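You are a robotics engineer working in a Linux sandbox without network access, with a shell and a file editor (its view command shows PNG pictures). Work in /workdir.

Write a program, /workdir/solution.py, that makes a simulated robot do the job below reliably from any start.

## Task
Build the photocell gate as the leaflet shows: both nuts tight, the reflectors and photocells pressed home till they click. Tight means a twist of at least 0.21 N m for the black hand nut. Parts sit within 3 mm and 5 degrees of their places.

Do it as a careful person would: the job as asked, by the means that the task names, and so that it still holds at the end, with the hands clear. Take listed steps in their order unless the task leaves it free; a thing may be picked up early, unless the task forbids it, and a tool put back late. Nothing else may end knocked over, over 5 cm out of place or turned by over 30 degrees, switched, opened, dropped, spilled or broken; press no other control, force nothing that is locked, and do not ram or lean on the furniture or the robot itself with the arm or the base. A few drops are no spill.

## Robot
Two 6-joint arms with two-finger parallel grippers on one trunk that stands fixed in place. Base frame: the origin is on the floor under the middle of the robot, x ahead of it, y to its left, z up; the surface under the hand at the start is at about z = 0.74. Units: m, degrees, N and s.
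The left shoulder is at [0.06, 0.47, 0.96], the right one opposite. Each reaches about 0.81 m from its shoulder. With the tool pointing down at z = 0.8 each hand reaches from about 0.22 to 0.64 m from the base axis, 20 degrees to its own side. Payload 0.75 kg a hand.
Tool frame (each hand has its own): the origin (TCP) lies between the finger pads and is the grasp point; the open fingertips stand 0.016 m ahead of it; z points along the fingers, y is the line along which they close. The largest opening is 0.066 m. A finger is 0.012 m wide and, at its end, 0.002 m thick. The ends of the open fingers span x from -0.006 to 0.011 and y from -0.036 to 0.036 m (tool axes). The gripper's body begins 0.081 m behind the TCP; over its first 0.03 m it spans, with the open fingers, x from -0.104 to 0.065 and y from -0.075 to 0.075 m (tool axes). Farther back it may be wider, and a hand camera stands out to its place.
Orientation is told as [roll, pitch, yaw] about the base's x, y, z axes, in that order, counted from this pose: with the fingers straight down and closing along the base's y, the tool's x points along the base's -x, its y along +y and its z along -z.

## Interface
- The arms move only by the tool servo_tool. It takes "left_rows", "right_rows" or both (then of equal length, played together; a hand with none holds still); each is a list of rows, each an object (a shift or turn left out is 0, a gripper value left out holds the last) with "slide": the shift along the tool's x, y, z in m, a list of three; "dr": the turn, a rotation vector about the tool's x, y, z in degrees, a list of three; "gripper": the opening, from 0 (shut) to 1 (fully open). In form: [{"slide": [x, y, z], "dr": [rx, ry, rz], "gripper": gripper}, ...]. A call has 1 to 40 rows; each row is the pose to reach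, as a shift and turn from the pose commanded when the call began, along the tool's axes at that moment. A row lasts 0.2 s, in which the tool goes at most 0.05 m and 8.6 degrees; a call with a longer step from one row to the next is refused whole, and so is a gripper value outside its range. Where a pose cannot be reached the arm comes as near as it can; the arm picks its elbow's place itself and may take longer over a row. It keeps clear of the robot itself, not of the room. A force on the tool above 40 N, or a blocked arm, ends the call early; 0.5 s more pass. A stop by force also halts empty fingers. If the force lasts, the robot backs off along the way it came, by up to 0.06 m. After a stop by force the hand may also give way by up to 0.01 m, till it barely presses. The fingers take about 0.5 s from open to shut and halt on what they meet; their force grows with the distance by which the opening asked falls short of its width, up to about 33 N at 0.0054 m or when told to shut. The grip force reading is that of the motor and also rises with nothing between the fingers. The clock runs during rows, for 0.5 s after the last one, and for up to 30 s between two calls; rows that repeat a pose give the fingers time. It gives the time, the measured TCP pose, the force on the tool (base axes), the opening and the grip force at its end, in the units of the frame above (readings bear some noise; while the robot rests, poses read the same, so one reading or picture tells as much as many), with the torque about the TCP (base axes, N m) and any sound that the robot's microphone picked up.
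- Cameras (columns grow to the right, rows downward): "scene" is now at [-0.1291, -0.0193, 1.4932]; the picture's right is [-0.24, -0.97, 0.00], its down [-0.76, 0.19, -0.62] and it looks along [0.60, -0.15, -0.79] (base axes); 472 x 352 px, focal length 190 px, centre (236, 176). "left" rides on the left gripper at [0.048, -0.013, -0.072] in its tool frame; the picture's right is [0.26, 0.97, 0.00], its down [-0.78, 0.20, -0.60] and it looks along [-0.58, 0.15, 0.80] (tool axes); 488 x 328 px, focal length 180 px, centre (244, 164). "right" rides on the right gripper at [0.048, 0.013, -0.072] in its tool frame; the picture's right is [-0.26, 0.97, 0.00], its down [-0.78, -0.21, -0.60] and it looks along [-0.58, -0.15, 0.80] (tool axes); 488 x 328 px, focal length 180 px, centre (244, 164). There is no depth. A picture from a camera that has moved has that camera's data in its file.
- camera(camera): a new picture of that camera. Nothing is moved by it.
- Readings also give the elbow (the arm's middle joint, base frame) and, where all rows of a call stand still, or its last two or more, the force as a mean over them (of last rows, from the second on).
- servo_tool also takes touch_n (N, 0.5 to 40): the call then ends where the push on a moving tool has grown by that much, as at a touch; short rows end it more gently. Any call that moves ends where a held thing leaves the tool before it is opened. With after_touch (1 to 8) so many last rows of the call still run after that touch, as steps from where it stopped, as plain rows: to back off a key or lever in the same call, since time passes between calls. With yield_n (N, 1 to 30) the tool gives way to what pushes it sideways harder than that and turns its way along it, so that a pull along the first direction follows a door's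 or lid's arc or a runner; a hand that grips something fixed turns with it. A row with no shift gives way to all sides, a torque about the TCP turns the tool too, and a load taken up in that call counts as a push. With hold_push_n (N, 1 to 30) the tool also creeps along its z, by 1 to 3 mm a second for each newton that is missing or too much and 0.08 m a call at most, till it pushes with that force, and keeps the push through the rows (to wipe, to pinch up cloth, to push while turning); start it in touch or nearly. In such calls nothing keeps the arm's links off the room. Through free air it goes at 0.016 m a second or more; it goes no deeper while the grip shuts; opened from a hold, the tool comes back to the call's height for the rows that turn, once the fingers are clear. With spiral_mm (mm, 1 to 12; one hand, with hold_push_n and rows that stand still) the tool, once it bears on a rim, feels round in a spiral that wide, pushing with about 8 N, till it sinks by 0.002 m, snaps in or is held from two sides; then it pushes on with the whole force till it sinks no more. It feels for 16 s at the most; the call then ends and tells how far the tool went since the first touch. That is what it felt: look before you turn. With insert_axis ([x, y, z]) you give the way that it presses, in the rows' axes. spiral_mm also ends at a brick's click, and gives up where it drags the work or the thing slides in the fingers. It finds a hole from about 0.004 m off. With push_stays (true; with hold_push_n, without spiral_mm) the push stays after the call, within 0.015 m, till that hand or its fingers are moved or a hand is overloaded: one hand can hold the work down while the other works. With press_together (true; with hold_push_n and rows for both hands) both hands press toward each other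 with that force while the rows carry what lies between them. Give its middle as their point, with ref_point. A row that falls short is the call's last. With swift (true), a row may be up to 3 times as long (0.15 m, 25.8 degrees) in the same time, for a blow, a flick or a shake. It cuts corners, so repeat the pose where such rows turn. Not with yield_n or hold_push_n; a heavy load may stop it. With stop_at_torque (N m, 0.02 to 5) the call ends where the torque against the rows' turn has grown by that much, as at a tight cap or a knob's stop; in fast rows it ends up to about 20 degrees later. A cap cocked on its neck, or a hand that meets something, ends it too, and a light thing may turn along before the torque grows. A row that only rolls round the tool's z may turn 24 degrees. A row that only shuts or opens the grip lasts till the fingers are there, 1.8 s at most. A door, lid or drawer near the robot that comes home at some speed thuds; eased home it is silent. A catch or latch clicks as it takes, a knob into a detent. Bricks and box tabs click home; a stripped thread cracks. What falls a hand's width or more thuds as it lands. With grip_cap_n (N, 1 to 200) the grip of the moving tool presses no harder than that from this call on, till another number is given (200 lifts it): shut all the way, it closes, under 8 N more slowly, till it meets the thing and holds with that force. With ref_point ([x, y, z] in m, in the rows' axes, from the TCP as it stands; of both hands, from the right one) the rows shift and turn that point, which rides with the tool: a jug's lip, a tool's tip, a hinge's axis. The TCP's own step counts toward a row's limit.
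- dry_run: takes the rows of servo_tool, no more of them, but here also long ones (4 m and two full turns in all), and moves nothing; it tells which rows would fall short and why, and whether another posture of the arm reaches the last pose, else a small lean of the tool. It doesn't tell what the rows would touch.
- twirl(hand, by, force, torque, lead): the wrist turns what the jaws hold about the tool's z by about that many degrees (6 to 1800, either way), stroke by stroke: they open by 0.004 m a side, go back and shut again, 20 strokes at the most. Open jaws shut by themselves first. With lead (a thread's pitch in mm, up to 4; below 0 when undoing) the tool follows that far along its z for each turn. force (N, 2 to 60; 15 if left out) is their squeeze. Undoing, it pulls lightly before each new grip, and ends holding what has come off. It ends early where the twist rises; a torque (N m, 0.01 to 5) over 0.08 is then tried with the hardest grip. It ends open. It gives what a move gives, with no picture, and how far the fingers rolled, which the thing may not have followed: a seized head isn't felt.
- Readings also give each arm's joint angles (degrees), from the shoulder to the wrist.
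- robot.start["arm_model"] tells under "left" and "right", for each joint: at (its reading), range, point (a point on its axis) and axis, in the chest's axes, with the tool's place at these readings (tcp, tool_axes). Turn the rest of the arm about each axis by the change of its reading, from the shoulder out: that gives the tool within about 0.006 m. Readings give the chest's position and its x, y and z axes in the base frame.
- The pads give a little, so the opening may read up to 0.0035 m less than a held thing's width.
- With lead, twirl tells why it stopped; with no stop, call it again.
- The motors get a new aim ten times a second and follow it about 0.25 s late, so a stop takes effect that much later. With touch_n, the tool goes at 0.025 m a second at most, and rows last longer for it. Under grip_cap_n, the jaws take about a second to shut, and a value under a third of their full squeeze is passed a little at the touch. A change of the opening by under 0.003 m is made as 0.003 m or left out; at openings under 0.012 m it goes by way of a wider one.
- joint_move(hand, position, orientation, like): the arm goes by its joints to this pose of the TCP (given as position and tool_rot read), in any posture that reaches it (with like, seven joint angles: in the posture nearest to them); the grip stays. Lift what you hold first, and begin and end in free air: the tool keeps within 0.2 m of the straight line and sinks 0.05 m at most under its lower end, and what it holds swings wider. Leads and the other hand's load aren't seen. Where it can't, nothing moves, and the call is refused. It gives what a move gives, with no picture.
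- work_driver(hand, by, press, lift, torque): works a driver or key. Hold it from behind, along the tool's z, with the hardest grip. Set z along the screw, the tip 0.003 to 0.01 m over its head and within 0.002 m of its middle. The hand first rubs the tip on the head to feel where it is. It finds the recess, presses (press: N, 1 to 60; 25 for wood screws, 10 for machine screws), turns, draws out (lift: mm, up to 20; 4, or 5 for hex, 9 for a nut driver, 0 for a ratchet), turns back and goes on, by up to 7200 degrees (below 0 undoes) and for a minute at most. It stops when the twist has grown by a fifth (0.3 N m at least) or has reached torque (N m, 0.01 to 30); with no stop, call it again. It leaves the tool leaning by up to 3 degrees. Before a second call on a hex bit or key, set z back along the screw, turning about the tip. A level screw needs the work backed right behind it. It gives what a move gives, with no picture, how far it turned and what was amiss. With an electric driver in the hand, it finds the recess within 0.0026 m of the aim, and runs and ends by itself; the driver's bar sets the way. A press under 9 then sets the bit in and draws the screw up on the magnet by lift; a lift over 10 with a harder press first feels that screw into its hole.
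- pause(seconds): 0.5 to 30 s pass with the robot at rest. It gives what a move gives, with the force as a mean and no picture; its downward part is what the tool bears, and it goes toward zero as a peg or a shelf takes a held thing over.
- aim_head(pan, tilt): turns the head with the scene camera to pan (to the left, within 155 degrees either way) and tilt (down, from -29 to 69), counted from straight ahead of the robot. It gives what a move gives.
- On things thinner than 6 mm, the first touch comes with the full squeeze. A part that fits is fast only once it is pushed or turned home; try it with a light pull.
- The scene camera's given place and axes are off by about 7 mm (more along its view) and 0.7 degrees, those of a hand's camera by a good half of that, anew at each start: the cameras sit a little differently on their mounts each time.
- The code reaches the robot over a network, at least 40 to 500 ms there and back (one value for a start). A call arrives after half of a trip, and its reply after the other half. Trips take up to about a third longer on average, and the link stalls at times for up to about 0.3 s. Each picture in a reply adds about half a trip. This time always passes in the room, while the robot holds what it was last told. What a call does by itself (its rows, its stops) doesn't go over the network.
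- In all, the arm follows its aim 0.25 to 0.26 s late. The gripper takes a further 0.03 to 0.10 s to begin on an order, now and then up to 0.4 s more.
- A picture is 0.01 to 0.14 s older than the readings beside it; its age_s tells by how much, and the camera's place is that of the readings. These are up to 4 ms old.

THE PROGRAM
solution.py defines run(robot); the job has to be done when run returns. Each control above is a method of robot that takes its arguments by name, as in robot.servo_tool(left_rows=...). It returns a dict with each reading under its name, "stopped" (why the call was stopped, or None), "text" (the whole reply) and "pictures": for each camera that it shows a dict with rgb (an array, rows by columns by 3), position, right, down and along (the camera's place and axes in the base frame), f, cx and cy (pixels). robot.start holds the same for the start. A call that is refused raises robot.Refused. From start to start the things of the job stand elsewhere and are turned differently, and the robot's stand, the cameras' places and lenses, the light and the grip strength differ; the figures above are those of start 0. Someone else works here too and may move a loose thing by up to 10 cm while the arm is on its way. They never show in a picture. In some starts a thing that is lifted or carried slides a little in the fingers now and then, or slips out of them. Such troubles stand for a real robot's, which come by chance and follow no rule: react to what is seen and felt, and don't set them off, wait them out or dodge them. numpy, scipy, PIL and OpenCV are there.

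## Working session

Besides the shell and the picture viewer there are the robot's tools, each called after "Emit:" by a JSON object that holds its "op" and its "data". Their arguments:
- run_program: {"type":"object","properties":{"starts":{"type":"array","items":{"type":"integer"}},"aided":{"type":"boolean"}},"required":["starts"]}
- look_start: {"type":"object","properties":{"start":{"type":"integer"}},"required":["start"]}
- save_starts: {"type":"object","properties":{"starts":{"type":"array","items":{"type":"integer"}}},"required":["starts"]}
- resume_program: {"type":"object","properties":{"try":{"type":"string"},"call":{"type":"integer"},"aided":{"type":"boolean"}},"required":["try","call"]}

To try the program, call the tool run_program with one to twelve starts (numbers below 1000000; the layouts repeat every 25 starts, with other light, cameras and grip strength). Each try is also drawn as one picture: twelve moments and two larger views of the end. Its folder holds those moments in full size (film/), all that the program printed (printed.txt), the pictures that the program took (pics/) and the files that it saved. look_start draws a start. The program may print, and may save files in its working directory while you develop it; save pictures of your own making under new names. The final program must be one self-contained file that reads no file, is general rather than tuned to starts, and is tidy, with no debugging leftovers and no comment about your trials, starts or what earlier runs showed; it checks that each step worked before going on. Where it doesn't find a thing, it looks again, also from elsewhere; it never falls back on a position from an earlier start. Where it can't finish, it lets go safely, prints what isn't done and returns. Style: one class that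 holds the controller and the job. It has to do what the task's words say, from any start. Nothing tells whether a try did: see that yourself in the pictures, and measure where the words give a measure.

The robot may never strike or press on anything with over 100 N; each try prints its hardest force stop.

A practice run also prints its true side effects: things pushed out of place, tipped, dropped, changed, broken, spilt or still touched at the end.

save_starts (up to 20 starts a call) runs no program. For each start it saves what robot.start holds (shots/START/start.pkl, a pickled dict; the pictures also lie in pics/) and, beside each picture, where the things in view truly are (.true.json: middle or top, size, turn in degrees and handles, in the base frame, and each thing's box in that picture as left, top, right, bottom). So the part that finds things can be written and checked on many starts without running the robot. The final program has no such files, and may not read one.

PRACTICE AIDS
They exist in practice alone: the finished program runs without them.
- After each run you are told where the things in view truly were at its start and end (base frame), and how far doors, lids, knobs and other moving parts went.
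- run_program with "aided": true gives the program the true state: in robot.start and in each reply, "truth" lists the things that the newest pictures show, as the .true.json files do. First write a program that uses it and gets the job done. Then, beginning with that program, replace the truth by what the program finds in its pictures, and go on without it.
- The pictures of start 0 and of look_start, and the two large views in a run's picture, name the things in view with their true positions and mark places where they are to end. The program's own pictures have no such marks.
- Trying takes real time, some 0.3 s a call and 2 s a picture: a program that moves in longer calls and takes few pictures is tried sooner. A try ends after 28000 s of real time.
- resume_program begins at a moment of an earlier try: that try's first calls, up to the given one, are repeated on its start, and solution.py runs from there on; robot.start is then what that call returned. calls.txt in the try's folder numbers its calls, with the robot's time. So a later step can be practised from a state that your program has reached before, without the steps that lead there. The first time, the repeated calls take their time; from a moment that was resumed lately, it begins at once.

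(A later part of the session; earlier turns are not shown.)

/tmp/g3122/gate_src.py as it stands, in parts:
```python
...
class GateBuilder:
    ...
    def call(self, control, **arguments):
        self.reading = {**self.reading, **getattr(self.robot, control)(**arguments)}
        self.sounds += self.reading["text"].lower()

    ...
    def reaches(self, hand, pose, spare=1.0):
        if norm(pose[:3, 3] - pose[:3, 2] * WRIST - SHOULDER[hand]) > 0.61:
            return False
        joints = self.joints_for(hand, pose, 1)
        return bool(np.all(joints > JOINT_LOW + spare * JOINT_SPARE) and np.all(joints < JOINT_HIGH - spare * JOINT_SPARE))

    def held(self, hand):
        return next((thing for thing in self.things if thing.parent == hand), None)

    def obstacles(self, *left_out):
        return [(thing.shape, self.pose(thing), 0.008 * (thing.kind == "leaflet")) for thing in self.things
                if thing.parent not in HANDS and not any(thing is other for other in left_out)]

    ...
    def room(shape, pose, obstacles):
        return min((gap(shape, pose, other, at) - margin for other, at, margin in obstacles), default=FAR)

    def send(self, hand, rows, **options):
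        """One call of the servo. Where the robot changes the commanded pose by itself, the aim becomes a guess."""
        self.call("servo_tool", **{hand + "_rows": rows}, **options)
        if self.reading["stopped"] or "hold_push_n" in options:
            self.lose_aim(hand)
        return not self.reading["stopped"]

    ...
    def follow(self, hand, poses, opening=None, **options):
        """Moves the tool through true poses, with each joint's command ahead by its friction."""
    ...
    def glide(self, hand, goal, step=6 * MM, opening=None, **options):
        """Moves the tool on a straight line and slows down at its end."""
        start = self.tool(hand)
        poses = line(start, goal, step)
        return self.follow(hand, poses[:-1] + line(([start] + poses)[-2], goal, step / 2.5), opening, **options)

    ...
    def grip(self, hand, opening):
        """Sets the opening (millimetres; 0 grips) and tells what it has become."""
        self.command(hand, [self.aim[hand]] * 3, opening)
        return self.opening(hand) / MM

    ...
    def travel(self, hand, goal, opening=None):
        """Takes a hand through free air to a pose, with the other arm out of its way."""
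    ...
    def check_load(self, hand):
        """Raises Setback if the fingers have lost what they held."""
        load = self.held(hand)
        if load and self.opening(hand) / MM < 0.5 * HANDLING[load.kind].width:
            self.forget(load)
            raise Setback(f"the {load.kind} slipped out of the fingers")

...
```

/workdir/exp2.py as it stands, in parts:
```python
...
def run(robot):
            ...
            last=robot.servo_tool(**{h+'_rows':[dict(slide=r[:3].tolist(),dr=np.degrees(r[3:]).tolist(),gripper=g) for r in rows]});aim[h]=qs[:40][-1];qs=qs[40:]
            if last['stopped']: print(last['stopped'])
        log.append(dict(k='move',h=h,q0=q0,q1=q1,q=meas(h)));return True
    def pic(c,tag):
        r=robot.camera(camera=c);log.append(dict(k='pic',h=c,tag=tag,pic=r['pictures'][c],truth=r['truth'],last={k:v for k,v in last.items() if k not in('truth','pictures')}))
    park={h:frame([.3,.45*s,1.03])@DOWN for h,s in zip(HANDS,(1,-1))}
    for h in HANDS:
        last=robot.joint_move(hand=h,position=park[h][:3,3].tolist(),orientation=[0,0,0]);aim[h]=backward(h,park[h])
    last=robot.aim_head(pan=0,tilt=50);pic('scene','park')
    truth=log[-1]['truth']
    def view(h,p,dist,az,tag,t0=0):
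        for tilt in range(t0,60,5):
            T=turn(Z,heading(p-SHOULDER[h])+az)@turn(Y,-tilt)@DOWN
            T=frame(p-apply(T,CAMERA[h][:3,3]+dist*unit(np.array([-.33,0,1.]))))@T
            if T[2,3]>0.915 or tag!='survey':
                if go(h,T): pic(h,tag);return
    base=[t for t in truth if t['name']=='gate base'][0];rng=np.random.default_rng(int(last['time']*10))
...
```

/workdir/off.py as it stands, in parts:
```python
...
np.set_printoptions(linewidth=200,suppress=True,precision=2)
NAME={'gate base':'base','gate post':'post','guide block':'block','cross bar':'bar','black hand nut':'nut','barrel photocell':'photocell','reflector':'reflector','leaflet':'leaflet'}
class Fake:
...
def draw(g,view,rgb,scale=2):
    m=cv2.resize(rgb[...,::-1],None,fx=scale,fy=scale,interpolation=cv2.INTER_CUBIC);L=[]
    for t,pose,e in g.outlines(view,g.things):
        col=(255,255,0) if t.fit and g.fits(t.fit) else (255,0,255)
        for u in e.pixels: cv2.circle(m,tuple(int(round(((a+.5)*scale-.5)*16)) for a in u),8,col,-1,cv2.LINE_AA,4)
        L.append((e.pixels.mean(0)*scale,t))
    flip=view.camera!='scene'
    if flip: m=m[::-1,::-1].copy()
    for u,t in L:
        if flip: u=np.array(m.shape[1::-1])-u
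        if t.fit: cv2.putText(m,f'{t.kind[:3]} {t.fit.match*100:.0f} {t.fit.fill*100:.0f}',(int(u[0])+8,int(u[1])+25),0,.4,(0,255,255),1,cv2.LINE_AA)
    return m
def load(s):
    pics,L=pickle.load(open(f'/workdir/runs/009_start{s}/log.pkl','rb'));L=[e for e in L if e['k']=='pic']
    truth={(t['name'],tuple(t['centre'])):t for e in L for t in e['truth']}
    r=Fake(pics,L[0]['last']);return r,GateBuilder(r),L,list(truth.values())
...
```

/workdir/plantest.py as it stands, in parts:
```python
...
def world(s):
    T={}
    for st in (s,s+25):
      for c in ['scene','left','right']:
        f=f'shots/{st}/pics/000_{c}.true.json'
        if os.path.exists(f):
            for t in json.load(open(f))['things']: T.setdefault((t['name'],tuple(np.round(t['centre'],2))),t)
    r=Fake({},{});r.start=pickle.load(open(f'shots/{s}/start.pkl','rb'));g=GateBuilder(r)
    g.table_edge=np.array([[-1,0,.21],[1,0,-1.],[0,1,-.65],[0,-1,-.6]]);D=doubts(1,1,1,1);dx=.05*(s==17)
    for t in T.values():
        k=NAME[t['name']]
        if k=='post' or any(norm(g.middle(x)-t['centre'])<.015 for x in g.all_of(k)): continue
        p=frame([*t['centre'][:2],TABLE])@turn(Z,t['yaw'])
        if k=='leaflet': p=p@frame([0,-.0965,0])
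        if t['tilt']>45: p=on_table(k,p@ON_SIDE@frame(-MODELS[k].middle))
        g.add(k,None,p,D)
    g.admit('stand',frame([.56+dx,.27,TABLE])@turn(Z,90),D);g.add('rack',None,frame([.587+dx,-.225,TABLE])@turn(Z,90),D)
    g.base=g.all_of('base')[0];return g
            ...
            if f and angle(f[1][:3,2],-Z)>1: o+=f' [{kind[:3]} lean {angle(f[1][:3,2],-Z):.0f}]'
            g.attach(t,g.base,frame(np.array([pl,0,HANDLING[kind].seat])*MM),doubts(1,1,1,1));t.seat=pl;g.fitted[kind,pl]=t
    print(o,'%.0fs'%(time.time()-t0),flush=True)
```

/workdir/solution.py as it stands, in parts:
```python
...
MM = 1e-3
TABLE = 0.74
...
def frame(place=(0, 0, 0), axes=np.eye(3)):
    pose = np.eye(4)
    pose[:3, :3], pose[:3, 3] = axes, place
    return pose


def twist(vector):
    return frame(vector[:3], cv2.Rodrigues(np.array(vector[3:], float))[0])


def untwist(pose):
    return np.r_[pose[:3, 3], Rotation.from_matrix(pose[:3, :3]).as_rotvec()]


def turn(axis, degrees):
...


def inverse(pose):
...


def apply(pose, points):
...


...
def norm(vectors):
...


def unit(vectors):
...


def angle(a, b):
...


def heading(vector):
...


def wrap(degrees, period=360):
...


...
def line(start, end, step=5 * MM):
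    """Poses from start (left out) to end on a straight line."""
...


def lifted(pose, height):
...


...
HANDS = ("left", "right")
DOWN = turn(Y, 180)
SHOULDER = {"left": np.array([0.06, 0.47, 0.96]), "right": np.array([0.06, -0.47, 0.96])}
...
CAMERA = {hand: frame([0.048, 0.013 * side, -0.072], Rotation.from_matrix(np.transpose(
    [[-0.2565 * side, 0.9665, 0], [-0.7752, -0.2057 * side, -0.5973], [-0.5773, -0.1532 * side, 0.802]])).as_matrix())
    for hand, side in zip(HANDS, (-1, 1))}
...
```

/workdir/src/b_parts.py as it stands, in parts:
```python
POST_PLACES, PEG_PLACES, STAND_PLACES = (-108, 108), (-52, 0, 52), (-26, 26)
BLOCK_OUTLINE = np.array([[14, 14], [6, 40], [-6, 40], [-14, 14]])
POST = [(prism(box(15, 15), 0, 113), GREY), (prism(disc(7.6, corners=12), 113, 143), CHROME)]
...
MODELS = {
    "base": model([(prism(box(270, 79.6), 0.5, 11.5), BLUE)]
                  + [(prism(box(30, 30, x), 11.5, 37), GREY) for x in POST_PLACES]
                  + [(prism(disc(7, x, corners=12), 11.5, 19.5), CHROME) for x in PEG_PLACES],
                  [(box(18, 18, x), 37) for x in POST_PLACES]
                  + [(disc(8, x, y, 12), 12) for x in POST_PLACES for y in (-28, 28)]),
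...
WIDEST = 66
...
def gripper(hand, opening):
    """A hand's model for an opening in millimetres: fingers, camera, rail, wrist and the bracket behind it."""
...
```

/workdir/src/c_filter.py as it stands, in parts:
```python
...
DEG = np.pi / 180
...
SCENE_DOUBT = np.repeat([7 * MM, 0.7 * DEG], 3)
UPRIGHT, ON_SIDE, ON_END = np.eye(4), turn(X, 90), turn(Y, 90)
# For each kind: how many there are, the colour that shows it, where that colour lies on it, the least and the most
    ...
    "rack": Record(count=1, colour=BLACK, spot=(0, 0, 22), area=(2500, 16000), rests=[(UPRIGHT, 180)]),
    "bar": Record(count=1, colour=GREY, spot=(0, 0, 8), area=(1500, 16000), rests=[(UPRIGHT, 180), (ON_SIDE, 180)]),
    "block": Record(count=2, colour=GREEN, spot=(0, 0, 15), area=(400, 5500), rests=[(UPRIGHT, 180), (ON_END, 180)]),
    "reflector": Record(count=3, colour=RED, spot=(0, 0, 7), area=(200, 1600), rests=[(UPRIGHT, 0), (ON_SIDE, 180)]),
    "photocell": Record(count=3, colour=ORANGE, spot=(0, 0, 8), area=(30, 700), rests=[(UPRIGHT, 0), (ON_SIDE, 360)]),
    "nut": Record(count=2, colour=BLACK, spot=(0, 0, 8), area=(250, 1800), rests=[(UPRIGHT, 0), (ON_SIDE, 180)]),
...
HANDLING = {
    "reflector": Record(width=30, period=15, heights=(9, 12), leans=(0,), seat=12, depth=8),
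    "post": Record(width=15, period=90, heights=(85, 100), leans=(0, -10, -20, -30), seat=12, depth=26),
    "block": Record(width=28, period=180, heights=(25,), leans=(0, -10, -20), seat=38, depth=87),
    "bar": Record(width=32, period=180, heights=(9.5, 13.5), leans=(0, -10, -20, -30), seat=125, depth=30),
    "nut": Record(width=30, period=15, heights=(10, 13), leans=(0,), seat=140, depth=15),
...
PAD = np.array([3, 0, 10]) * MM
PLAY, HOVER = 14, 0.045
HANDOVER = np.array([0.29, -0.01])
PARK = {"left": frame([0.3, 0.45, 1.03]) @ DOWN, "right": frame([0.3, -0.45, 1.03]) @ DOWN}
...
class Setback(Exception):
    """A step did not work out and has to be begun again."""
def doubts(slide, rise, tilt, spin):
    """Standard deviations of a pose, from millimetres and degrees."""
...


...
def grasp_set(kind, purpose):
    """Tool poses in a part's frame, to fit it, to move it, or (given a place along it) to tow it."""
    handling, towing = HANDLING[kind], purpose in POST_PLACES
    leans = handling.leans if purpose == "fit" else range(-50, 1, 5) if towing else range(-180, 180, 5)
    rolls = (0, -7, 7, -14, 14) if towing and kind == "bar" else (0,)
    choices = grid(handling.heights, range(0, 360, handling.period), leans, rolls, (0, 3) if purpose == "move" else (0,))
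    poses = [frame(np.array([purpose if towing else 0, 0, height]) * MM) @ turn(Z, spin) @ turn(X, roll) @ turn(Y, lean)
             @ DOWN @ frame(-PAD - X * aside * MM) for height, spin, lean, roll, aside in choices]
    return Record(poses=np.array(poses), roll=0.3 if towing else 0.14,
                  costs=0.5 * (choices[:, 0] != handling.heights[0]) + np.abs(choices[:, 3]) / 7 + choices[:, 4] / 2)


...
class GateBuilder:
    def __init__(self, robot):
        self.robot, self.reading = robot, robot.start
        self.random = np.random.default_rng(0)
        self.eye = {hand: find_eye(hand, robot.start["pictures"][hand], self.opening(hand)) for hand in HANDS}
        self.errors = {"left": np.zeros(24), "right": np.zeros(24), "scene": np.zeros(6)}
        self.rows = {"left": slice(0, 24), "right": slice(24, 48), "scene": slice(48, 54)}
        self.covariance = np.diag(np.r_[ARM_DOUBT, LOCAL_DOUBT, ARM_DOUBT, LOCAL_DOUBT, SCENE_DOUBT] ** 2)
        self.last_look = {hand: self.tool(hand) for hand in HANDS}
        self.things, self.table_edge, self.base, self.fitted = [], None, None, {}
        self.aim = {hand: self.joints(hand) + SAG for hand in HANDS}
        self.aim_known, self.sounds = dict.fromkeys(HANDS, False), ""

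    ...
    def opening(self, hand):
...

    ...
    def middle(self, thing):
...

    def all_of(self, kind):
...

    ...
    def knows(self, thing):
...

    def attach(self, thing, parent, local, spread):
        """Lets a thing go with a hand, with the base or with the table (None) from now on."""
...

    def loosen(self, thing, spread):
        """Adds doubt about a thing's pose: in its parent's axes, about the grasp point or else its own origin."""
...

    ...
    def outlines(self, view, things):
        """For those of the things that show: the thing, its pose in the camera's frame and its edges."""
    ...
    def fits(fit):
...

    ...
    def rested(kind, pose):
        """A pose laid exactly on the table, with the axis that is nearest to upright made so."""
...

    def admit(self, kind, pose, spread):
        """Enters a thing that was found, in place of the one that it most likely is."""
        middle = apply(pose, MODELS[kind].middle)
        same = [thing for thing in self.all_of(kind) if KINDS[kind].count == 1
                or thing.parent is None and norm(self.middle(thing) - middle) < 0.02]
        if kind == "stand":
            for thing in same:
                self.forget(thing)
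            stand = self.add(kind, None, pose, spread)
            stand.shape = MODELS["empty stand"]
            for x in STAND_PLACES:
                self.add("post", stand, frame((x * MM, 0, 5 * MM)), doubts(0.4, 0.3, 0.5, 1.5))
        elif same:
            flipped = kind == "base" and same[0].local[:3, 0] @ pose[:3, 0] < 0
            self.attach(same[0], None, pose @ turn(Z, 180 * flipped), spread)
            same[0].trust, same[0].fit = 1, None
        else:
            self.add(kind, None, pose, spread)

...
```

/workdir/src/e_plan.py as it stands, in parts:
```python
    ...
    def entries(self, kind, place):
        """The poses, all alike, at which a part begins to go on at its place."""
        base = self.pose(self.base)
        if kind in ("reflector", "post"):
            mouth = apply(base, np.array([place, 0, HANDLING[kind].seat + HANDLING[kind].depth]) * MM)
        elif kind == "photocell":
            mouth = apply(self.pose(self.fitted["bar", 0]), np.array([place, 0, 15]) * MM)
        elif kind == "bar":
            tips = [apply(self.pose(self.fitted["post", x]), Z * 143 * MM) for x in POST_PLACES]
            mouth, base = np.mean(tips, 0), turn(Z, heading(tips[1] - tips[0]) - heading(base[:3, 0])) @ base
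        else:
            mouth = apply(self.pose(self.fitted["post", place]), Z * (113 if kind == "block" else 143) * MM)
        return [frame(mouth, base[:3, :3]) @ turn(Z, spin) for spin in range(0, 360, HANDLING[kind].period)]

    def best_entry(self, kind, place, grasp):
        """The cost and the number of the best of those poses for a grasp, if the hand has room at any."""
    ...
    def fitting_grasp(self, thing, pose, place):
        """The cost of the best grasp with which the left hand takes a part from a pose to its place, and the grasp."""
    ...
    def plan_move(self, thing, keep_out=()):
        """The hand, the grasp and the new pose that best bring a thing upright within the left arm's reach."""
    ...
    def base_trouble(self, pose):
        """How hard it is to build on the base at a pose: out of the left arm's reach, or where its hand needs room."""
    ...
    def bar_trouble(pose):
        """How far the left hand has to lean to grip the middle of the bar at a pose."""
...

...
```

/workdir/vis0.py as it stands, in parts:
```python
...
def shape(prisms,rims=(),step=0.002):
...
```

```bash
cd /workdir && python3 - <<'E'
p='/workdir/src/b_parts.py';s=open(p).read()
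s=s.replace("np.array([[14, 14], [6, 40], [-6, 40], [-14, 14]])","np.array([[14, 14], [40, 6], [40, -6], [14, -14]])");open(p,'w').write(s)
p='/workdir/src/c_filter.py';s=open(p).read()
s=s.replace("UPRIGHT, ON_SIDE, ON_END = np.eye(4), turn(X, 90), turn(Y, 90)","UPRIGHT, ON_SIDE = np.eye(4), turn(X, 90)").replace("(ON_END, 180)","(ON_SIDE, 180)")
s=s.replace("heights=(9.5, 13.5)","heights=(9.5, 12.5, 15.8)").replace('(0, 3) if purpose == "move"','(0, 3, 6) if purpose == "move"')
s=s.replace("costs=0.5 * (choices[:, 0] != handling.heights[0]) +","costs=np.minimum(np.abs(choices[:, 0] - handling.heights[0]) / 4, 1.5) +")
open(p,'w').write(s)
p='/workdir/src/e_plan.py';s=open(p).read()
s=s.replace('''        return [frame(mouth, base[:3, :3]) @ turn(Z, spin) for spin in range(0, 360, HANDLING[kind].period)]''','''        return [frame(mouth, base[:3, :3]) @ turn(Z, spin) for spin in range(90 * (kind == "block"), 360, HANDLING[kind].period)]''')
open(p,'w').write(s)
p='/workdir/plantest.py';s=open(p).read()
s=s.replace("        if k=='leaflet'","        if k=='block': p=p@turn(Z,90)\n        if k=='leaflet'").replace("HANDLING[kind].seat])*MM),","HANDLING[kind].seat])*MM)@turn(Z,90*(kind=='block')),")
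open(p,'w').write(s)
E
cat > src/f_job.py <<'E'
    # ------------------------------------------------------------ handling parts

    def peek(self, hand, point, distance=0.3, swing=0):
        """Looks at a point on the table with a hand's camera, if it can."""
        point = np.r_[point[:2], TABLE]
        for lean in range(0, 60, 5):
            tool = turn(Z, heading(point - SHOULDER[hand]) + swing) @ turn(Y, -lean) @ DOWN
            tool = frame(point - apply(tool, CAMERA[hand][:3, 3] + distance * unit(Z - X / 3))) @ tool
            if tool[2, 3] > 0.915 and self.reaches(hand, tool) and self.room(gripper(hand, WIDEST), tool, self.obstacles()) > 0.02:
                self.travel(hand, tool, WIDEST)
                return self.look(hand)
        return None

    def confirm(self, hand, thing, planned):
        """Looks at a thing that is about to be gripped. Raises Setback if it is not as planned."""
        self.look(hand)
        seen = self.knows(thing) and thing.fit and self.fits(thing.fit)
        change = untwist(inverse(planned) @ self.pose(thing))
        if not seen or norm(change[:3]) > 0.012 or norm(change[3:]) > 10 * DEG:
            raise Setback(f"the {thing.kind} is not where it was")

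    def take_hold(self, hand, thing, grasp):
        """Comes down on a thing and closes the fingers on it."""
        width, planned = HANDLING[thing.kind].width, self.pose(thing)
        self.travel(hand, lifted(planned @ grasp, HOVER), WIDEST)
        self.confirm(hand, thing, planned)
        self.glide(hand, lifted(self.pose(thing) @ grasp, 0.018), opening=width + PLAY)
        self.confirm(hand, thing, planned)
        self.glide(hand, self.pose(thing) @ grasp)
        self.settle(hand, self.pose(thing) @ grasp, PAD, 1.2 * MM)
        local = inverse(self.tool(hand)) @ self.pose(thing)
        if not -5 < self.grip(hand, 0) - width < 4:
            self.grip(hand, width + PLAY)
            self.glide(hand, lifted(self.tool(hand), HOVER))
            raise Setback(f"the fingers did not close well on the {thing.kind}")
        # The pads centre the thing and square it up; along them it stays as it was.
        error = untwist(frame(-PAD) @ local @ grasp @ frame(PAD)) * [1, 0, 1, 0, 1, 0]
        local = frame(PAD) @ twist(error) @ frame(-PAD) @ inverse(grasp)
        self.attach(thing, hand, local, np.r_[np.array([1, 0.4, 1]) * MM, np.array([0.5, 1, 0.5]) * DEG])

    def inspect_load(self, hand):
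        """Sees how the held thing sits in the fingers now. Raises Setback if it is gone."""
        thing = self.held(hand)
        self.check_load(hand)
        for slide, swing in ((0.4, 0.7), (4, 12)):
            self.loosen(thing, np.r_[np.array([slide, 0.1, slide]) * MM, np.array([0.1, swing, 0.1]) * DEG])
            self.look(hand)
            if thing.fit and self.fits(thing.fit):
                return

    def pick(self, hand, thing, grasp):
        rise = 0.03 if thing.parent is None else 0.045
        self.take_hold(hand, thing, grasp)
        self.glide(hand, lifted(self.tool(hand), rise))
        self.inspect_load(hand)

    def let_go(self, hand, parent, pose, spread, rise=HOVER):
        """Opens the fingers on a thing that now has a pose, rises, and looks at it."""
        thing = self.held(hand)
        self.grip(hand, HANDLING[thing.kind].width + PLAY)
        self.attach(thing, parent, pose if parent is None else inverse(self.pose(parent)) @ pose, spread)
        self.glide(hand, lifted(self.tool(hand), rise), 10 * MM)
        self.grip(hand, WIDEST)
        self.look(hand)

    def put_down(self, hand, pose):
        thing = self.held(hand)
        self.travel(hand, lifted(pose @ inverse(thing.local), 0.018))
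        self.inspect_load(hand)
        self.glide(hand, lifted(pose @ inverse(thing.local), -1.5 * MM), 4 * MM)
        self.check_load(hand)
        self.let_go(hand, None, self.rested(thing.kind, self.pose(thing)), doubts(2, 0.3, 0.1, 3))

    def move(self, thing, keep_out=()):
        """Takes a loose thing to a better place. Tells whether there was a way to."""
        plan = self.plan_move(thing, keep_out)
        if plan:
            hand, grasp, pose = plan
            self.pick(hand, thing, grasp)
            self.put_down(hand, pose)
        return bool(plan)

    def tow(self, thing, trouble):
        """Slides a long thing to where it gives less trouble, or first moves a part that is in its way."""
        plan = self.plan_tow(thing, trouble)
        if not plan:
            return False
        hand, grasp, poses, in_way = plan
        if in_way:
            return any(self.move(other, [(thing.shape, pose, 0.02) for pose in poses]) for other in in_way)
        self.take_hold(hand, thing, grasp)
        lag = np.zeros(3)
        for pose in poses[1:] + [poses[-1]] * 2:
            goal = pose @ grasp
            self.follow(hand, line(frame(lag) @ self.tool(hand), frame(lag) @ goal, 0.01))
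            lag = lag + 0.8 * (goal - self.tool(hand))[:3, 3] * [1, 1, 0]
            lag *= min(1, 0.055 / norm(lag))
            self.check_load(hand)
        self.follow(hand, line(frame(0.5 * lag) @ self.tool(hand), self.tool(hand), 0.01))
        self.let_go(hand, None, self.rested(thing.kind, self.pose(thing)), doubts(4, 0.3, 0.1, 4))
        return True

    # ------------------------------------------------------------ fitting parts

    def fetch(self, kind, place):
        """Gets a part of a kind into the left hand, gripped so that it can be fitted at a place."""
        for _ in range(8):
            parts = sorted((thing for thing in self.all_of(kind) if thing.seat is None),
                           key=lambda thing: (thing.trust < 2, norm(self.middle(thing)[:2] - HANDOVER)))
            for thing in parts:
                found = self.fitting_grasp(thing, self.pose(thing), place)
                if found:
                    self.pick("left", thing, found[1])
                    return thing
            if not any(self.tow(thing, self.bar_trouble) if kind == "bar" and self.bar_trouble(thing.local) > 2.5
                       else self.move(thing) for thing in parts):
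                break
        raise Setback(f"no {kind} can be got hold of")

    def line_up(self, thing, place):
        """Brings the held part to just above where it goes on. Gives the tool's pose at first touch."""
        kind, found = thing.kind, self.best_entry(thing.kind, place, inverse(thing.local))
        if not found:
            raise Setback(f"there is no room to fit the {kind}")

        def touch():
            return self.entries(kind, place)[found[1]] @ inverse(thing.local)

        self.travel("left", lifted(touch(), 0.045 if kind == "block" else 0.018))
        self.inspect_load("left")
        if kind == "block":
            self.settle("left", lifted(touch(), 0.04), thing.local[:3, 3], 1.5 * MM)
        self.glide("left", lifted(touch(), 4 * MM), 4 * MM)
        for _ in range(3):
            before = inverse(self.tool("left")) @ touch()
            self.inspect_load("left")
            change = norm((inverse(self.tool("left")) @ touch() - before)[:3, 3])
            self.settle("left", lifted(touch(), 3.5 * MM), thing.local[:3, 3], 0.45 * MM)
            if change < 0.7 * MM:
                break
        return touch()

    def put_in(self, thing, place):
        touch, depth = self.line_up(thing, place), HANDLING[thing.kind].depth * MM
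        return touch, depth

    def survey(self):
        for hand in HANDS:
            self.travel(hand, PARK[hand], WIDEST)
        self.call("aim_head", pan=0, tilt=50)
        self.look("scene")
        self.base = self.all_of("base")[0]
        for hand, side in (("right", -1), ("left", 1)):
            self.peek(hand, self.middle(self.base))
            for x, y in ((0.32, 0.05), (0.58, 0.05), (0.66, 0.3), (0.36, 0.3)):
                self.peek(hand, np.array([x, y * side]))

    def attempt(self, step, *arguments):
        for _ in range(8):
            try:
                if step(*arguments):
                    return
            except Setback as setback:
                print("Setback:", setback)

    def place_base(self):
        return self.base_trouble(self.base.local) < 1.5 or not self.tow(self.base, self.base_trouble)

E
cat > src/z_dev.py <<'E'

# ---------------------------------------------------------------- development harness
import os,pickle,time,traceback
np.set_printoptions(linewidth=220,suppress=True,precision=1)
NAME={'gate base':'base','gate post':'post','guide block':'block','cross bar':'bar','black hand nut':'nut','barrel photocell':'photocell','reflector':'reflector','leaflet':'leaflet'}
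class Tap:
    def __init__(s,robot): s.r=robot;s.start=robot.start;s.n=0;s.log=open('replies.pkl','wb');s.truth=[];pickle.dump(('start',{},robot.start),s.log)
    def __getattr__(s,name):
        def f(**k):
            s.n+=1;r=getattr(s.r,name)(**k);pickle.dump((name,k,r),s.log);s.log.flush()
            if name=='camera': s.truth=r.get('truth',[]);s.rgb=r['pictures'][k['camera']]['rgb']
            else:
                x=[l for l in r['text'].split('\n') if not l.startswith(('time','left_','right_','chest','head pan','left joints','right joints','truth'))]
                if x: print(f'  [{s.n}] {name}:',' | '.join(x)[:400],flush=True)
            return r
        return f
def draw(g,view,rgb,scale=2):
    m=cv2.resize(rgb[...,::-1],None,fx=scale,fy=scale,interpolation=cv2.INTER_CUBIC);L=[]
    for t,pose,e in g.outlines(view,g.things):
        col=(255,255,0) if t.fit and g.fits(t.fit) else (255,0,255)
        for u in e.pixels: cv2.circle(m,tuple(int(round(((a+.5)*scale-.5)*16)) for a in u),8,col,-1,cv2.LINE_AA,4)
        L.append((e.pixels.mean(0)*scale,t))
    flip=view.camera!='scene'
    if flip: m=m[::-1,::-1].copy()
    for u,t in L:
        if flip: u=np.array(m.shape[1::-1])-u
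        if t.fit: cv2.putText(m,f'{t.kind[:3]} {t.fit.match*100:.0f} {t.fit.fill*100:.0f}',(int(u[0])+8,int(u[1])+25),0,.4,(0,255,255),1,cv2.LINE_AA)
    cv2.putText(m,f'{g.robot.n} {view.camera}',(5,20),0,.6,(0,255,255),2)
    return m
def P(p): return '(%.0f,%.0f,%.0f y%.0f t%.0f)'%(*p[:3,3]*1e3,heading(p[:3,0]),angle(p[:3,2],Z))
class Dev(GateBuilder):
    def say(s,*a): print(f'[{s.robot.n} {s.reading["time"]:.0f}s]',*a,flush=True)
    def look(s,camera):
        v=super().look(camera);os.makedirs('seen',exist_ok=True);cv2.imwrite(f'seen/{s.robot.n:04d}.jpg',draw(s,v,s.robot.rgb));return v
    def true(s,kind,near):
        "true foot of the thing of a kind nearest to a point, in the true base's frame"
        T=s.robot.truth;b=[t for t in T if t['name']=='gate base'];c=[t for t in T if NAME[t['name']]==kind]
        if not b or not c: return ''
        t=min(c,key=lambda t:norm(np.array(t['centre'])-near));yaw=b[0]['yaw']+180*(abs(wrap(b[0]['yaw']-heading(s.base.local[:3,0])))>90)
        return f"TRUE {apply(inverse(frame([*b[0]['centre'][:2],TABLE])@turn(Z,yaw)),t['centre'])*1e3} tilt {t['tilt']} yaw {wrap(t['yaw']-yaw,90):.0f}"
    def est(s,t):
        p=inverse(s.pose(s.base))@s.pose(t);return f"{t.kind} est {apply(p,t.shape.middle)*1e3} z-axis {p[:2,2]/DEG} yaw {wrap(heading(p[:3,0]),90):.1f}"+(f' fit {t.fit.match:.2f} {t.fit.fill:.2f} {t.fit.share:.2f} ' if t.fit else ' unseen ')+s.true(t.kind,s.middle(t))
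    def pick(s,hand,thing,grasp):
        s.say('pick',hand,thing.kind,P(s.pose(thing)),'lean %.0f'%angle((s.pose(thing)@grasp)[:3,2],-Z));super().pick(hand,thing,grasp)
        s.say('  holds %.1f'%(s.opening(hand)*1e3),'in hand off',untwist(frame(-PAD)@thing.local@grasp@frame(PAD))/np.repeat([MM,DEG],3),thing.fit and '%.2f %.2f'%(thing.fit.match,thing.fit.fill))
    def put_down(s,hand,pose):
        t=s.held(hand);super().put_down(hand,pose);s.say('  put at',P(pose),'now',P(s.pose(t)),t.fit and '%.2f %.2f'%(t.fit.match,t.fit.fill))
    def plan_tow(s,thing,trouble):
        p=super().plan_tow(thing,trouble);s.say('tow',thing.kind,P(thing.local),'%.1f'%trouble(thing.local),p and (p[0],P(p[2][-1]),[t.kind for t in p[3]]));return p
    def settle(s,hand,goal,point,tol):
        n=s.robot.n;m0=apply(goal,point)-apply(s.tool(hand),point);r=super().settle(hand,goal,point,tol)
        if tol<1e-3 or not r: s.say('    settle',r,s.robot.n-n,m0*1e3,'->',(apply(goal,point)-apply(s.tool(hand),point))*1e3)
        return r
    def checkpoint(s,name):
        d={k:v for k,v in s.__dict__.items() if k!='robot'};pickle.dump((s.robot.n,d),open(f'ck_{name}.pkl','wb'));s.say('checkpoint',name)
def restore(robot):
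    import glob
    for f in sorted(glob.glob('/workdir/runs/*/ck_*.pkl'))[::-1]:
        n,d=pickle.load(open(f,'rb'))
        if abs(d['reading']['time']-robot.start['time'])<.3 and norm(np.subtract(d['reading']['left_position'],robot.start['left_position']))<1e-3:
            g=Dev.__new__(Dev);g.__dict__=d;g.robot=Tap(robot);g.robot.n=n;print('restored',f)
            for t in g.things: t.shape=MODELS['empty stand' if t.kind=='stand' else t.kind]
            return g
def begin(robot):
    cv2.setNumThreads(1)
    return restore(robot) if robot.start['time']>1 else Dev(Tap(robot))
E
cat > build.sh <<'E'
#!/bin/bash
# build.sh [tail.py]: development build
cd /workdir; cat src/{a_geometry,b_models,b_parts,b_vision,c_filter,d_motion,e_plan,f_job,z_dev}.py $1 > solution.py && python3 -m py_compile solution.py && echo built
E
chmod +x build.sh; cat > t1.py <<'E'
def run(robot):
    g=begin(robot)
    if not g.base:
        g.survey();g.attempt(g.place_base);g.say('base',P(g.base.local));g.call('pause',seconds=.5);g.checkpoint('base')
    for place in PEG_PLACES[:2]:
        t=g.fetch('reflector',place);g.call('pause',seconds=.5);g.checkpoint(f'ref{place}')
        touch,depth=g.put_in(t,place);g.look('left');g.say(g.est(t))
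        sunk=lambda:(touch[2,3]-g.tool('left')[2,3])*1e3
        g.glide('left',lifted(touch,-7*MM),2*MM);g.say('sunk %.1f'%sunk(),g.reading['left_ft_force']);g.look('left');g.say(g.est(t))
        g.send('left',[{}]*10,hold_push_n=26,spiral_mm=6);g.say('sunk %.1f'%sunk(),g.reading['left_ft_force']);g.look('left');g.say(g.est(t))
        g.let_go('left',g.base,g.pose(t),doubts(1,1,1,1));g.say(g.est(t));t.seat=place
E
./build.sh t1.py; export OMP_NUM_THREADS=1 OPENBLAS_NUM_THREADS=1; (timeout 500 python3 plantest.py $(seq 0 2 24) > /tmp/o1 2>&1 &  timeout 500 python3 plantest.py $(seq 1 2 24) > /tmp/o2 2>&1; wait; cat /tmp/o1 /tmp/o2 | grep '!\|Error')
```

```text
built
14: towl0(0.47,0.03,-91)>(0.36,0.34,-69) | T0.0 refr0 !reflector(0.62,-0.21,-159) refr20 towr35(0.59,0.05,77)>(0.51,0.12,31) | nutr0 nutr0 phor0 phor0 phor0 18s
22: towl0(0.48,0.06,-100)>(0.36,0.32,-67) blol0 | T0.9 refr0 refr0 !block(0.63,0.10,77) towl20(0.58,0.04,-90)>(0.44,0.05,-40) | nutr0 nutr15 phor0 phor0 6s
```

Emit:
{"op": "run_program", "data": {"starts": [11,20], "aided": true}}

```text
start 11: the program crashed; ended at 282 s after 133 calls; force stops 0; side effects: gate reflector is still touched; picture: runs/012_start11/film.png
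truly, at the start (base frame, m): gate base middle [0.475, 0.045, 0.759], turned -88.0 degrees; gate post middle [0.56, 0.296, 0.816], turned -90.0 degrees; guide block middle [0.487, 0.239, 0.755], turned 149.0 degrees; gate post middle [0.56, 0.244, 0.816], turned -90.0 degrees; guide block middle [0.344, 0.157, 0.755], turned 114.0 degrees; cross bar middle [0.591, 0.072, 0.747], turned -98.0 degrees; black hand nut middle [0.376, -0.057, 0.748], turned -166.0 degrees; black hand nut middle [0.492, -0.205, 0.748], turned -122.0 degrees; barrel photocell middle [0.611, -0.14, 0.785], turned 149.0 degrees; reflector middle [0.534, -0.322, 0.747], turned 129.0 degrees; barrel photocell middle [0.421, -0.251, 0.783], turned -168.0 degrees; reflector middle [0.336, -0.19, 0.747], turned -48.0 degrees; barrel photocell middle [0.552, -0.173, 0.783], turned 76.0 degrees; reflector middle [0.387, 0.054, 0.747], turned -50.0 degrees
truly, at the end (base frame, m): gate base middle [0.395, 0.44, 0.759], turned -82.0 degrees; gate post middle [0.56, 0.296, 0.816], turned -90.0 degrees; gate post middle [0.56, 0.244, 0.816], turned -90.0 degrees; guide block middle [0.344, 0.157, 0.755], turned 114.0 degrees; cross bar middle [0.591, 0.072, 0.747], turned -98.0 degrees; black hand nut middle [0.376, -0.057, 0.748], turned -166.0 degrees; black hand nut middle [0.492, -0.205, 0.748], turned -122.0 degrees; barrel photocell middle [0.611, -0.14, 0.785], turned 149.0 degrees; reflector middle [0.534, -0.322, 0.747], turned 129.0 degrees; barrel photocell middle [0.421, -0.251, 0.783], turned -168.0 degrees; reflector middle [0.32, 0.013, 0.775], turned -35.0 degrees; barrel photocell middle [0.552, -0.173, 0.783], turned 76.0 degrees
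s] tow base (478,52,741 y92 t0) 20.7 ('left', '(401,454,741 y101 t0)', ['block'])
[27 64s] pick left block (490,246,740 y59 t0) lean 5
[35 79s]   holds 27.0 in hand off [-1.4  0.3  0.9 -1.3 -1.8  0.1] 0.88 1.00
[43 101s]   put at (540,460,740 y179 t0) now (541,461,740 y180 t0) 0.97 1.00
[43 101s] tow base (478,52,741 y92 t0) 20.7 ('left', '(401,454,741 y101 t0)', [])
[73 149s] base (398,448,740 y98 t0)
[74 152s] checkpoint base
[74 152s] pick left reflector (390,62,740 y0 t0) lean 0
[84 171s]   holds 28.9 in hand off [-0.9 -0.1 -1.9 -0.1 -2.  -0. ] 1.00 0.99
[85 173s] checkpoint ref-52
[90 183s]     settle True 1 [ 0.5  0.9 -1. ] -> [-0.1 -0.3 -0.5]
[91 183s] reflector est [-51.8  -0.2  30.9] z-axis [-0.4 -0.4] yaw 29.9 fit 0.98 0.99 0.72 TRUE [-50.5   0.   32. ] tilt 2 yaw -23
[92 186s] sunk 5.7 [-0.3, -1.2, 3.9]
[93 186s] reflector est [-52.7  -0.3  21.3] z-axis [ 0.  -0.2] yaw 30.0 fit 0.98 0.99 0.70 TRUE [-51.5   0.2  23. ] tilt 2 yaw -23
  [94] servo_tool: the left tool went since the first touch: [0.0007, 0.0, -0.0002]
[94 204s] sunk 6.7 [-15.7, 3.6, 10.8]
[95 204s] reflector est [-53.3  -1.   20.7] z-axis [-0.7 -2.4] yaw 29.9 fit 0.98 0.99 0.70 TRUE [-51.6  -0.8  22. ] tilt 3 yaw -23
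[99 210s] reflector est [-51.9  -0.1  20.7] z-axis [-0.4 -1.2] yaw 29.9 fit 1.00 1.00 1.00 TRUE [-51.5   0.2  22. ] tilt 0 yaw -24
[99 210s] pick right reflector (340,-183,740 y0 t0) lean 0
[109 232s]   holds 28.9 in hand off [ 0.7 -0.1  1.   0.1 -1.2 -0. ] 0.94 0.99
[116 246s]   put at (320,20,740 y17 t0) now (320,22,740 y17 t0) 0.89 0.99
[116 246s] pick left reflector (320,22,740 y17 t0) lean 0
[129 276s]     settle False 7 [-0.3 -1.2  1.8] -> [ 0.3 -0.9  2.7]
[132 280s]   holds 28.1 in hand off [-1.1  0.  -2.8 -0.2 -1.9 -0. ] 0.98 0.99
[133 282s] checkpoint ref0
Traceback (most recent call last):
  File "solution.py", line 1432, in run
    touch,depth=g.put_in(t,place);g.look('left');g.say(g.est(t))
                ~~~~~~~~^^^^^^^^^
  File "solution.py", line 1335, in put_in
    touch, depth = self.line_up(thing, place), HANDLING[thing.kind].depth * MM
                   ~~~~~~~~~~~~^^^^^^^^^^^^^^
  File "solution.py", line 1315, in line_up
    raise Setback(f"there is no room to fit the {kind}")
<run_path>.Setback: there is no room to fit the reflector

start 20: the program ran to its end; ended at 381 s after 188 calls; force stops 0; side effects: none; picture: runs/012_start20/film.png
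truly, at the start (base frame, m): gate base middle [0.357, 0.027, 0.759], turned 82.0 degrees; gate post middle [0.56, 0.296, 0.816], turned -90.0 degrees; guide block middle [0.404, 0.247, 0.755], turned 106.0 degrees; gate post middle [0.56, 0.244, 0.816], turned -90.0 degrees; guide block middle [0.384, 0.343, 0.755], turned -90.0 degrees; cross bar middle [0.493, 0.091, 0.747], turned 86.0 degrees; black hand nut middle [0.526, -0.1, 0.748], turned 166.0 degrees; black hand nut middle [0.546, -0.223, 0.748], turned -50.0 degrees; barrel photocell middle [0.372, -0.199, 0.783], turned 0.0 degrees; reflector middle [0.617, -0.393, 0.747], turned -116.0 degrees; barrel photocell middle [0.653, -0.23, 0.783], turned 142.0 degrees; reflector middle [0.482, -0.311, 0.747], turned -50.0 degrees; barrel photocell middle [0.611, -0.032, 0.783], turned 150.0 degrees; reflector middle [0.546, -0.396, 0.747], turned -114.0 degrees
truly, at the end (base frame, m): gate base middle [0.368, 0.251, 0.759], turned 84.0 degrees; gate post middle [0.56, 0.296, 0.816], turned -90.0 degrees; guide block middle [0.518, 0.451, 0.755], turned 88.0 degrees; gate post middle [0.56, 0.244, 0.816], turned -90.0 degrees; guide block middle [0.378, 0.473, 0.755], turned -89.0 degrees; cross bar middle [0.493, 0.091, 0.747], turned 86.0 degrees; black hand nut middle [0.526, -0.1, 0.748], turned 166.0 degrees; barrel photocell middle [0.372, -0.199, 0.783], turned 0.0 degrees; reflector middle [0.617, -0.393, 0.747], turned -116.0 degrees; barrel photocell middle [0.653, -0.23, 0.783], turned 142.0 degrees; reflector middle [0.362, 0.199, 0.762], turned 23.0 degrees; barrel photocell middle [0.611, -0.032, 0.783], turned 150.0 degrees; reflector middle [0.367, 0.251, 0.762], turned -63.0 degrees
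57s] checkpoint base
[84 157s] pick right reflector (489,-307,740 y0 t0) lean 0
[97 182s]     settle False 7 [1.2 1.2 1.2] -> [ 0.4 -0.1  3.3]
[100 186s]   holds 28.2 in hand off [-0.1 -0.  -2.9  0.  -1.3  0. ] 0.97 0.99
[107 199s]   put at (340,20,740 y45 t0) now (338,20,740 y46 t0) 0.93 0.99
[107 199s] pick left reflector (338,20,740 y46 t0) lean 0
[120 228s]   holds 28.8 in hand off [ 0.5  0.1 -2.1 -0.  -1.1  0. ] 0.96 0.99
[121 230s] checkpoint ref-52
[132 248s]     settle False 7 [ 0.9 -0.4 -0.9] -> [-0.3  0.6 -0.2]
[133 248s] reflector est [-52.5  -0.5  30.6] z-axis [-0.1 -0.2] yaw -15.0 fit 0.97 0.99 0.76 TRUE [-53.3   0.4  32. ] tilt 1 yaw 25
[134 251s] sunk 5.6 [-2.8, 1.1, 7.3]
[135 251s] reflector est [-51.6  -0.1  21.5] z-axis [-0.5 -0.2] yaw -15.0 fit 0.92 0.99 0.72 TRUE [-52.3   0.5  23. ] tilt 10 yaw 27
  [136] servo_tool: the left tool went since the first touch: [-0.001, 0.0002, -0.0013]
[136 269s] sunk 6.7 [7.6, -8.6, 10.6]
[137 269s] reflector est [-51.7   1.3  20.6] z-axis [0.5 1.7] yaw -14.9 fit 0.89 0.99 0.71 TRUE [-52.4   1.5  22. ] tilt 2 yaw 29
  [138] servo_tool: left hand out of reach, approached as far as the arm can: row 1 (row 1: the arm can't take that pose from this posture; short by 0.0 m and 3.0 degrees)
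[141 275s] reflector est [-52.4   0.7  21.5] z-axis [-0.1  0.9] yaw -14.8 fit 1.00 0.99 1.00 TRUE [-52.4   1.5  22. ] tilt 0 yaw 29
[141 275s] pick right reflector (555,-391,740 y-0 t0) lean 0
[151 295s]   holds 28.8 in hand off [-1.1 -0.  -0.3  0.  -1.3 -0. ] 0.95 0.99
[158 311s]   put at (340,20,740 y45 t0) now (340,22,740 y45 t0) 0.92 0.99
[158 311s] pick left reflector (340,22,740 y45 t0) lean 0
[167 334s]   holds 28.8 in hand off [-0.5  0.1 -2.4 -0.2 -1.1 -0. ] 0.94 0.99
[168 336s] checkpoint ref0
[179 354s]     settle False 7 [-0.7  0.9 -1.1] -> [ 1.1 -1.3  1.3]
[180 354s] reflector est [ 1.1  1.3 29.3] z-axis [-0.4 -0.4] yaw -15.0 fit 0.96 0.99 0.72 TRUE [-0.1  1.  31. ] tilt 1 yaw -41
[181 357s] sunk 6.0 [-0.6, 0.7, 5.1]
[182 357s] reflector est [ 0.6  0.1 21.1] z-axis [-0.3 -0.2] yaw -15.0 fit 0.97 0.99 0.72 TRUE [-1.  -0.1 22. ] tilt 1 yaw -41
  [183] servo_tool: the left tool went since the first touch: [0.0001, 0.0006, -0.0005]
[183 375s] sunk 6.7 [-11.3, 1.5, 16.3]
[184 375s] reflector est [ 1.   0.  20.7] z-axis [ 0.3 -0. ] yaw -15.7 fit 0.98 0.99 0.72 TRUE [ 0. -0. 22.] tilt 1 yaw -43
[188 380s] reflector est [-0.2  0.3 21.2] z-axis [ 0.3 -0.3] yaw -15.6 fit 1.00 0.99 1.00 TRUE [-0.1  1.  22. ] tilt 0 yaw 33
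```

```bash
cd /workdir; ls; wc -l src/*.py; cat build.sh; cat t1.py
```

```text
__pycache__
an1.py
an10.py
an11.py
an12.py
an13.py
an2.py
an3.py
an4.py
an5.py
an6.py
an7.py
an8.py
an9.py
build.sh
dims.py
exp1.py
exp2.py
exp3.py
exp4.py
fit15.pkl
he.npy
kin.py
lay.py
lib0.py
mont.py
off.py
pics
plantest.py
runs
shots
solution.py
src
start0
t1.py
vis0.py
  135 src/a_geometry.py
   72 src/b_models.py
   44 src/b_parts.py
  193 src/b_vision.py
  408 src/c_filter.py
  162 src/d_motion.py
  177 src/e_plan.py
  168 src/f_job.py
   66 src/z_dev.py
 1425 total
#!/bin/bash
# build.sh [tail.py]: development build
cd /workdir; cat src/{a_geometry,b_models,b_parts,b_vision,c_filter,d_motion,e_plan,f_job,z_dev}.py $1 > solution.py && python3 -m py_compile solution.py && echo built
def run(robot):
    g=begin(robot)
    if not g.base:
        g.survey();g.attempt(g.place_base);g.say('base',P(g.base.local));g.call('pause',seconds=.5);g.checkpoint('base')
    for place in PEG_PLACES[:2]:
        t=g.fetch('reflector',place);g.call('pause',seconds=.5);g.checkpoint(f'ref{place}')
        touch,depth=g.put_in(t,place);g.look('left');g.say(g.est(t))
        sunk=lambda:(touch[2,3]-g.tool('left')[2,3])*1e3
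        g.glide('left',lifted(touch,-7*MM),2*MM);g.say('sunk %.1f'%sunk(),g.reading['left_ft_force']);g.look('left');g.say(g.est(t))
        g.send('left',[{}]*10,hold_push_n=26,spiral_mm=6);g.say('sunk %.1f'%sunk(),g.reading['left_ft_force']);g.look('left');g.say(g.est(t))
        g.let_go('left',g.base,g.pose(t),doubts(1,1,1,1));g.say(g.est(t));t.seat=place
```

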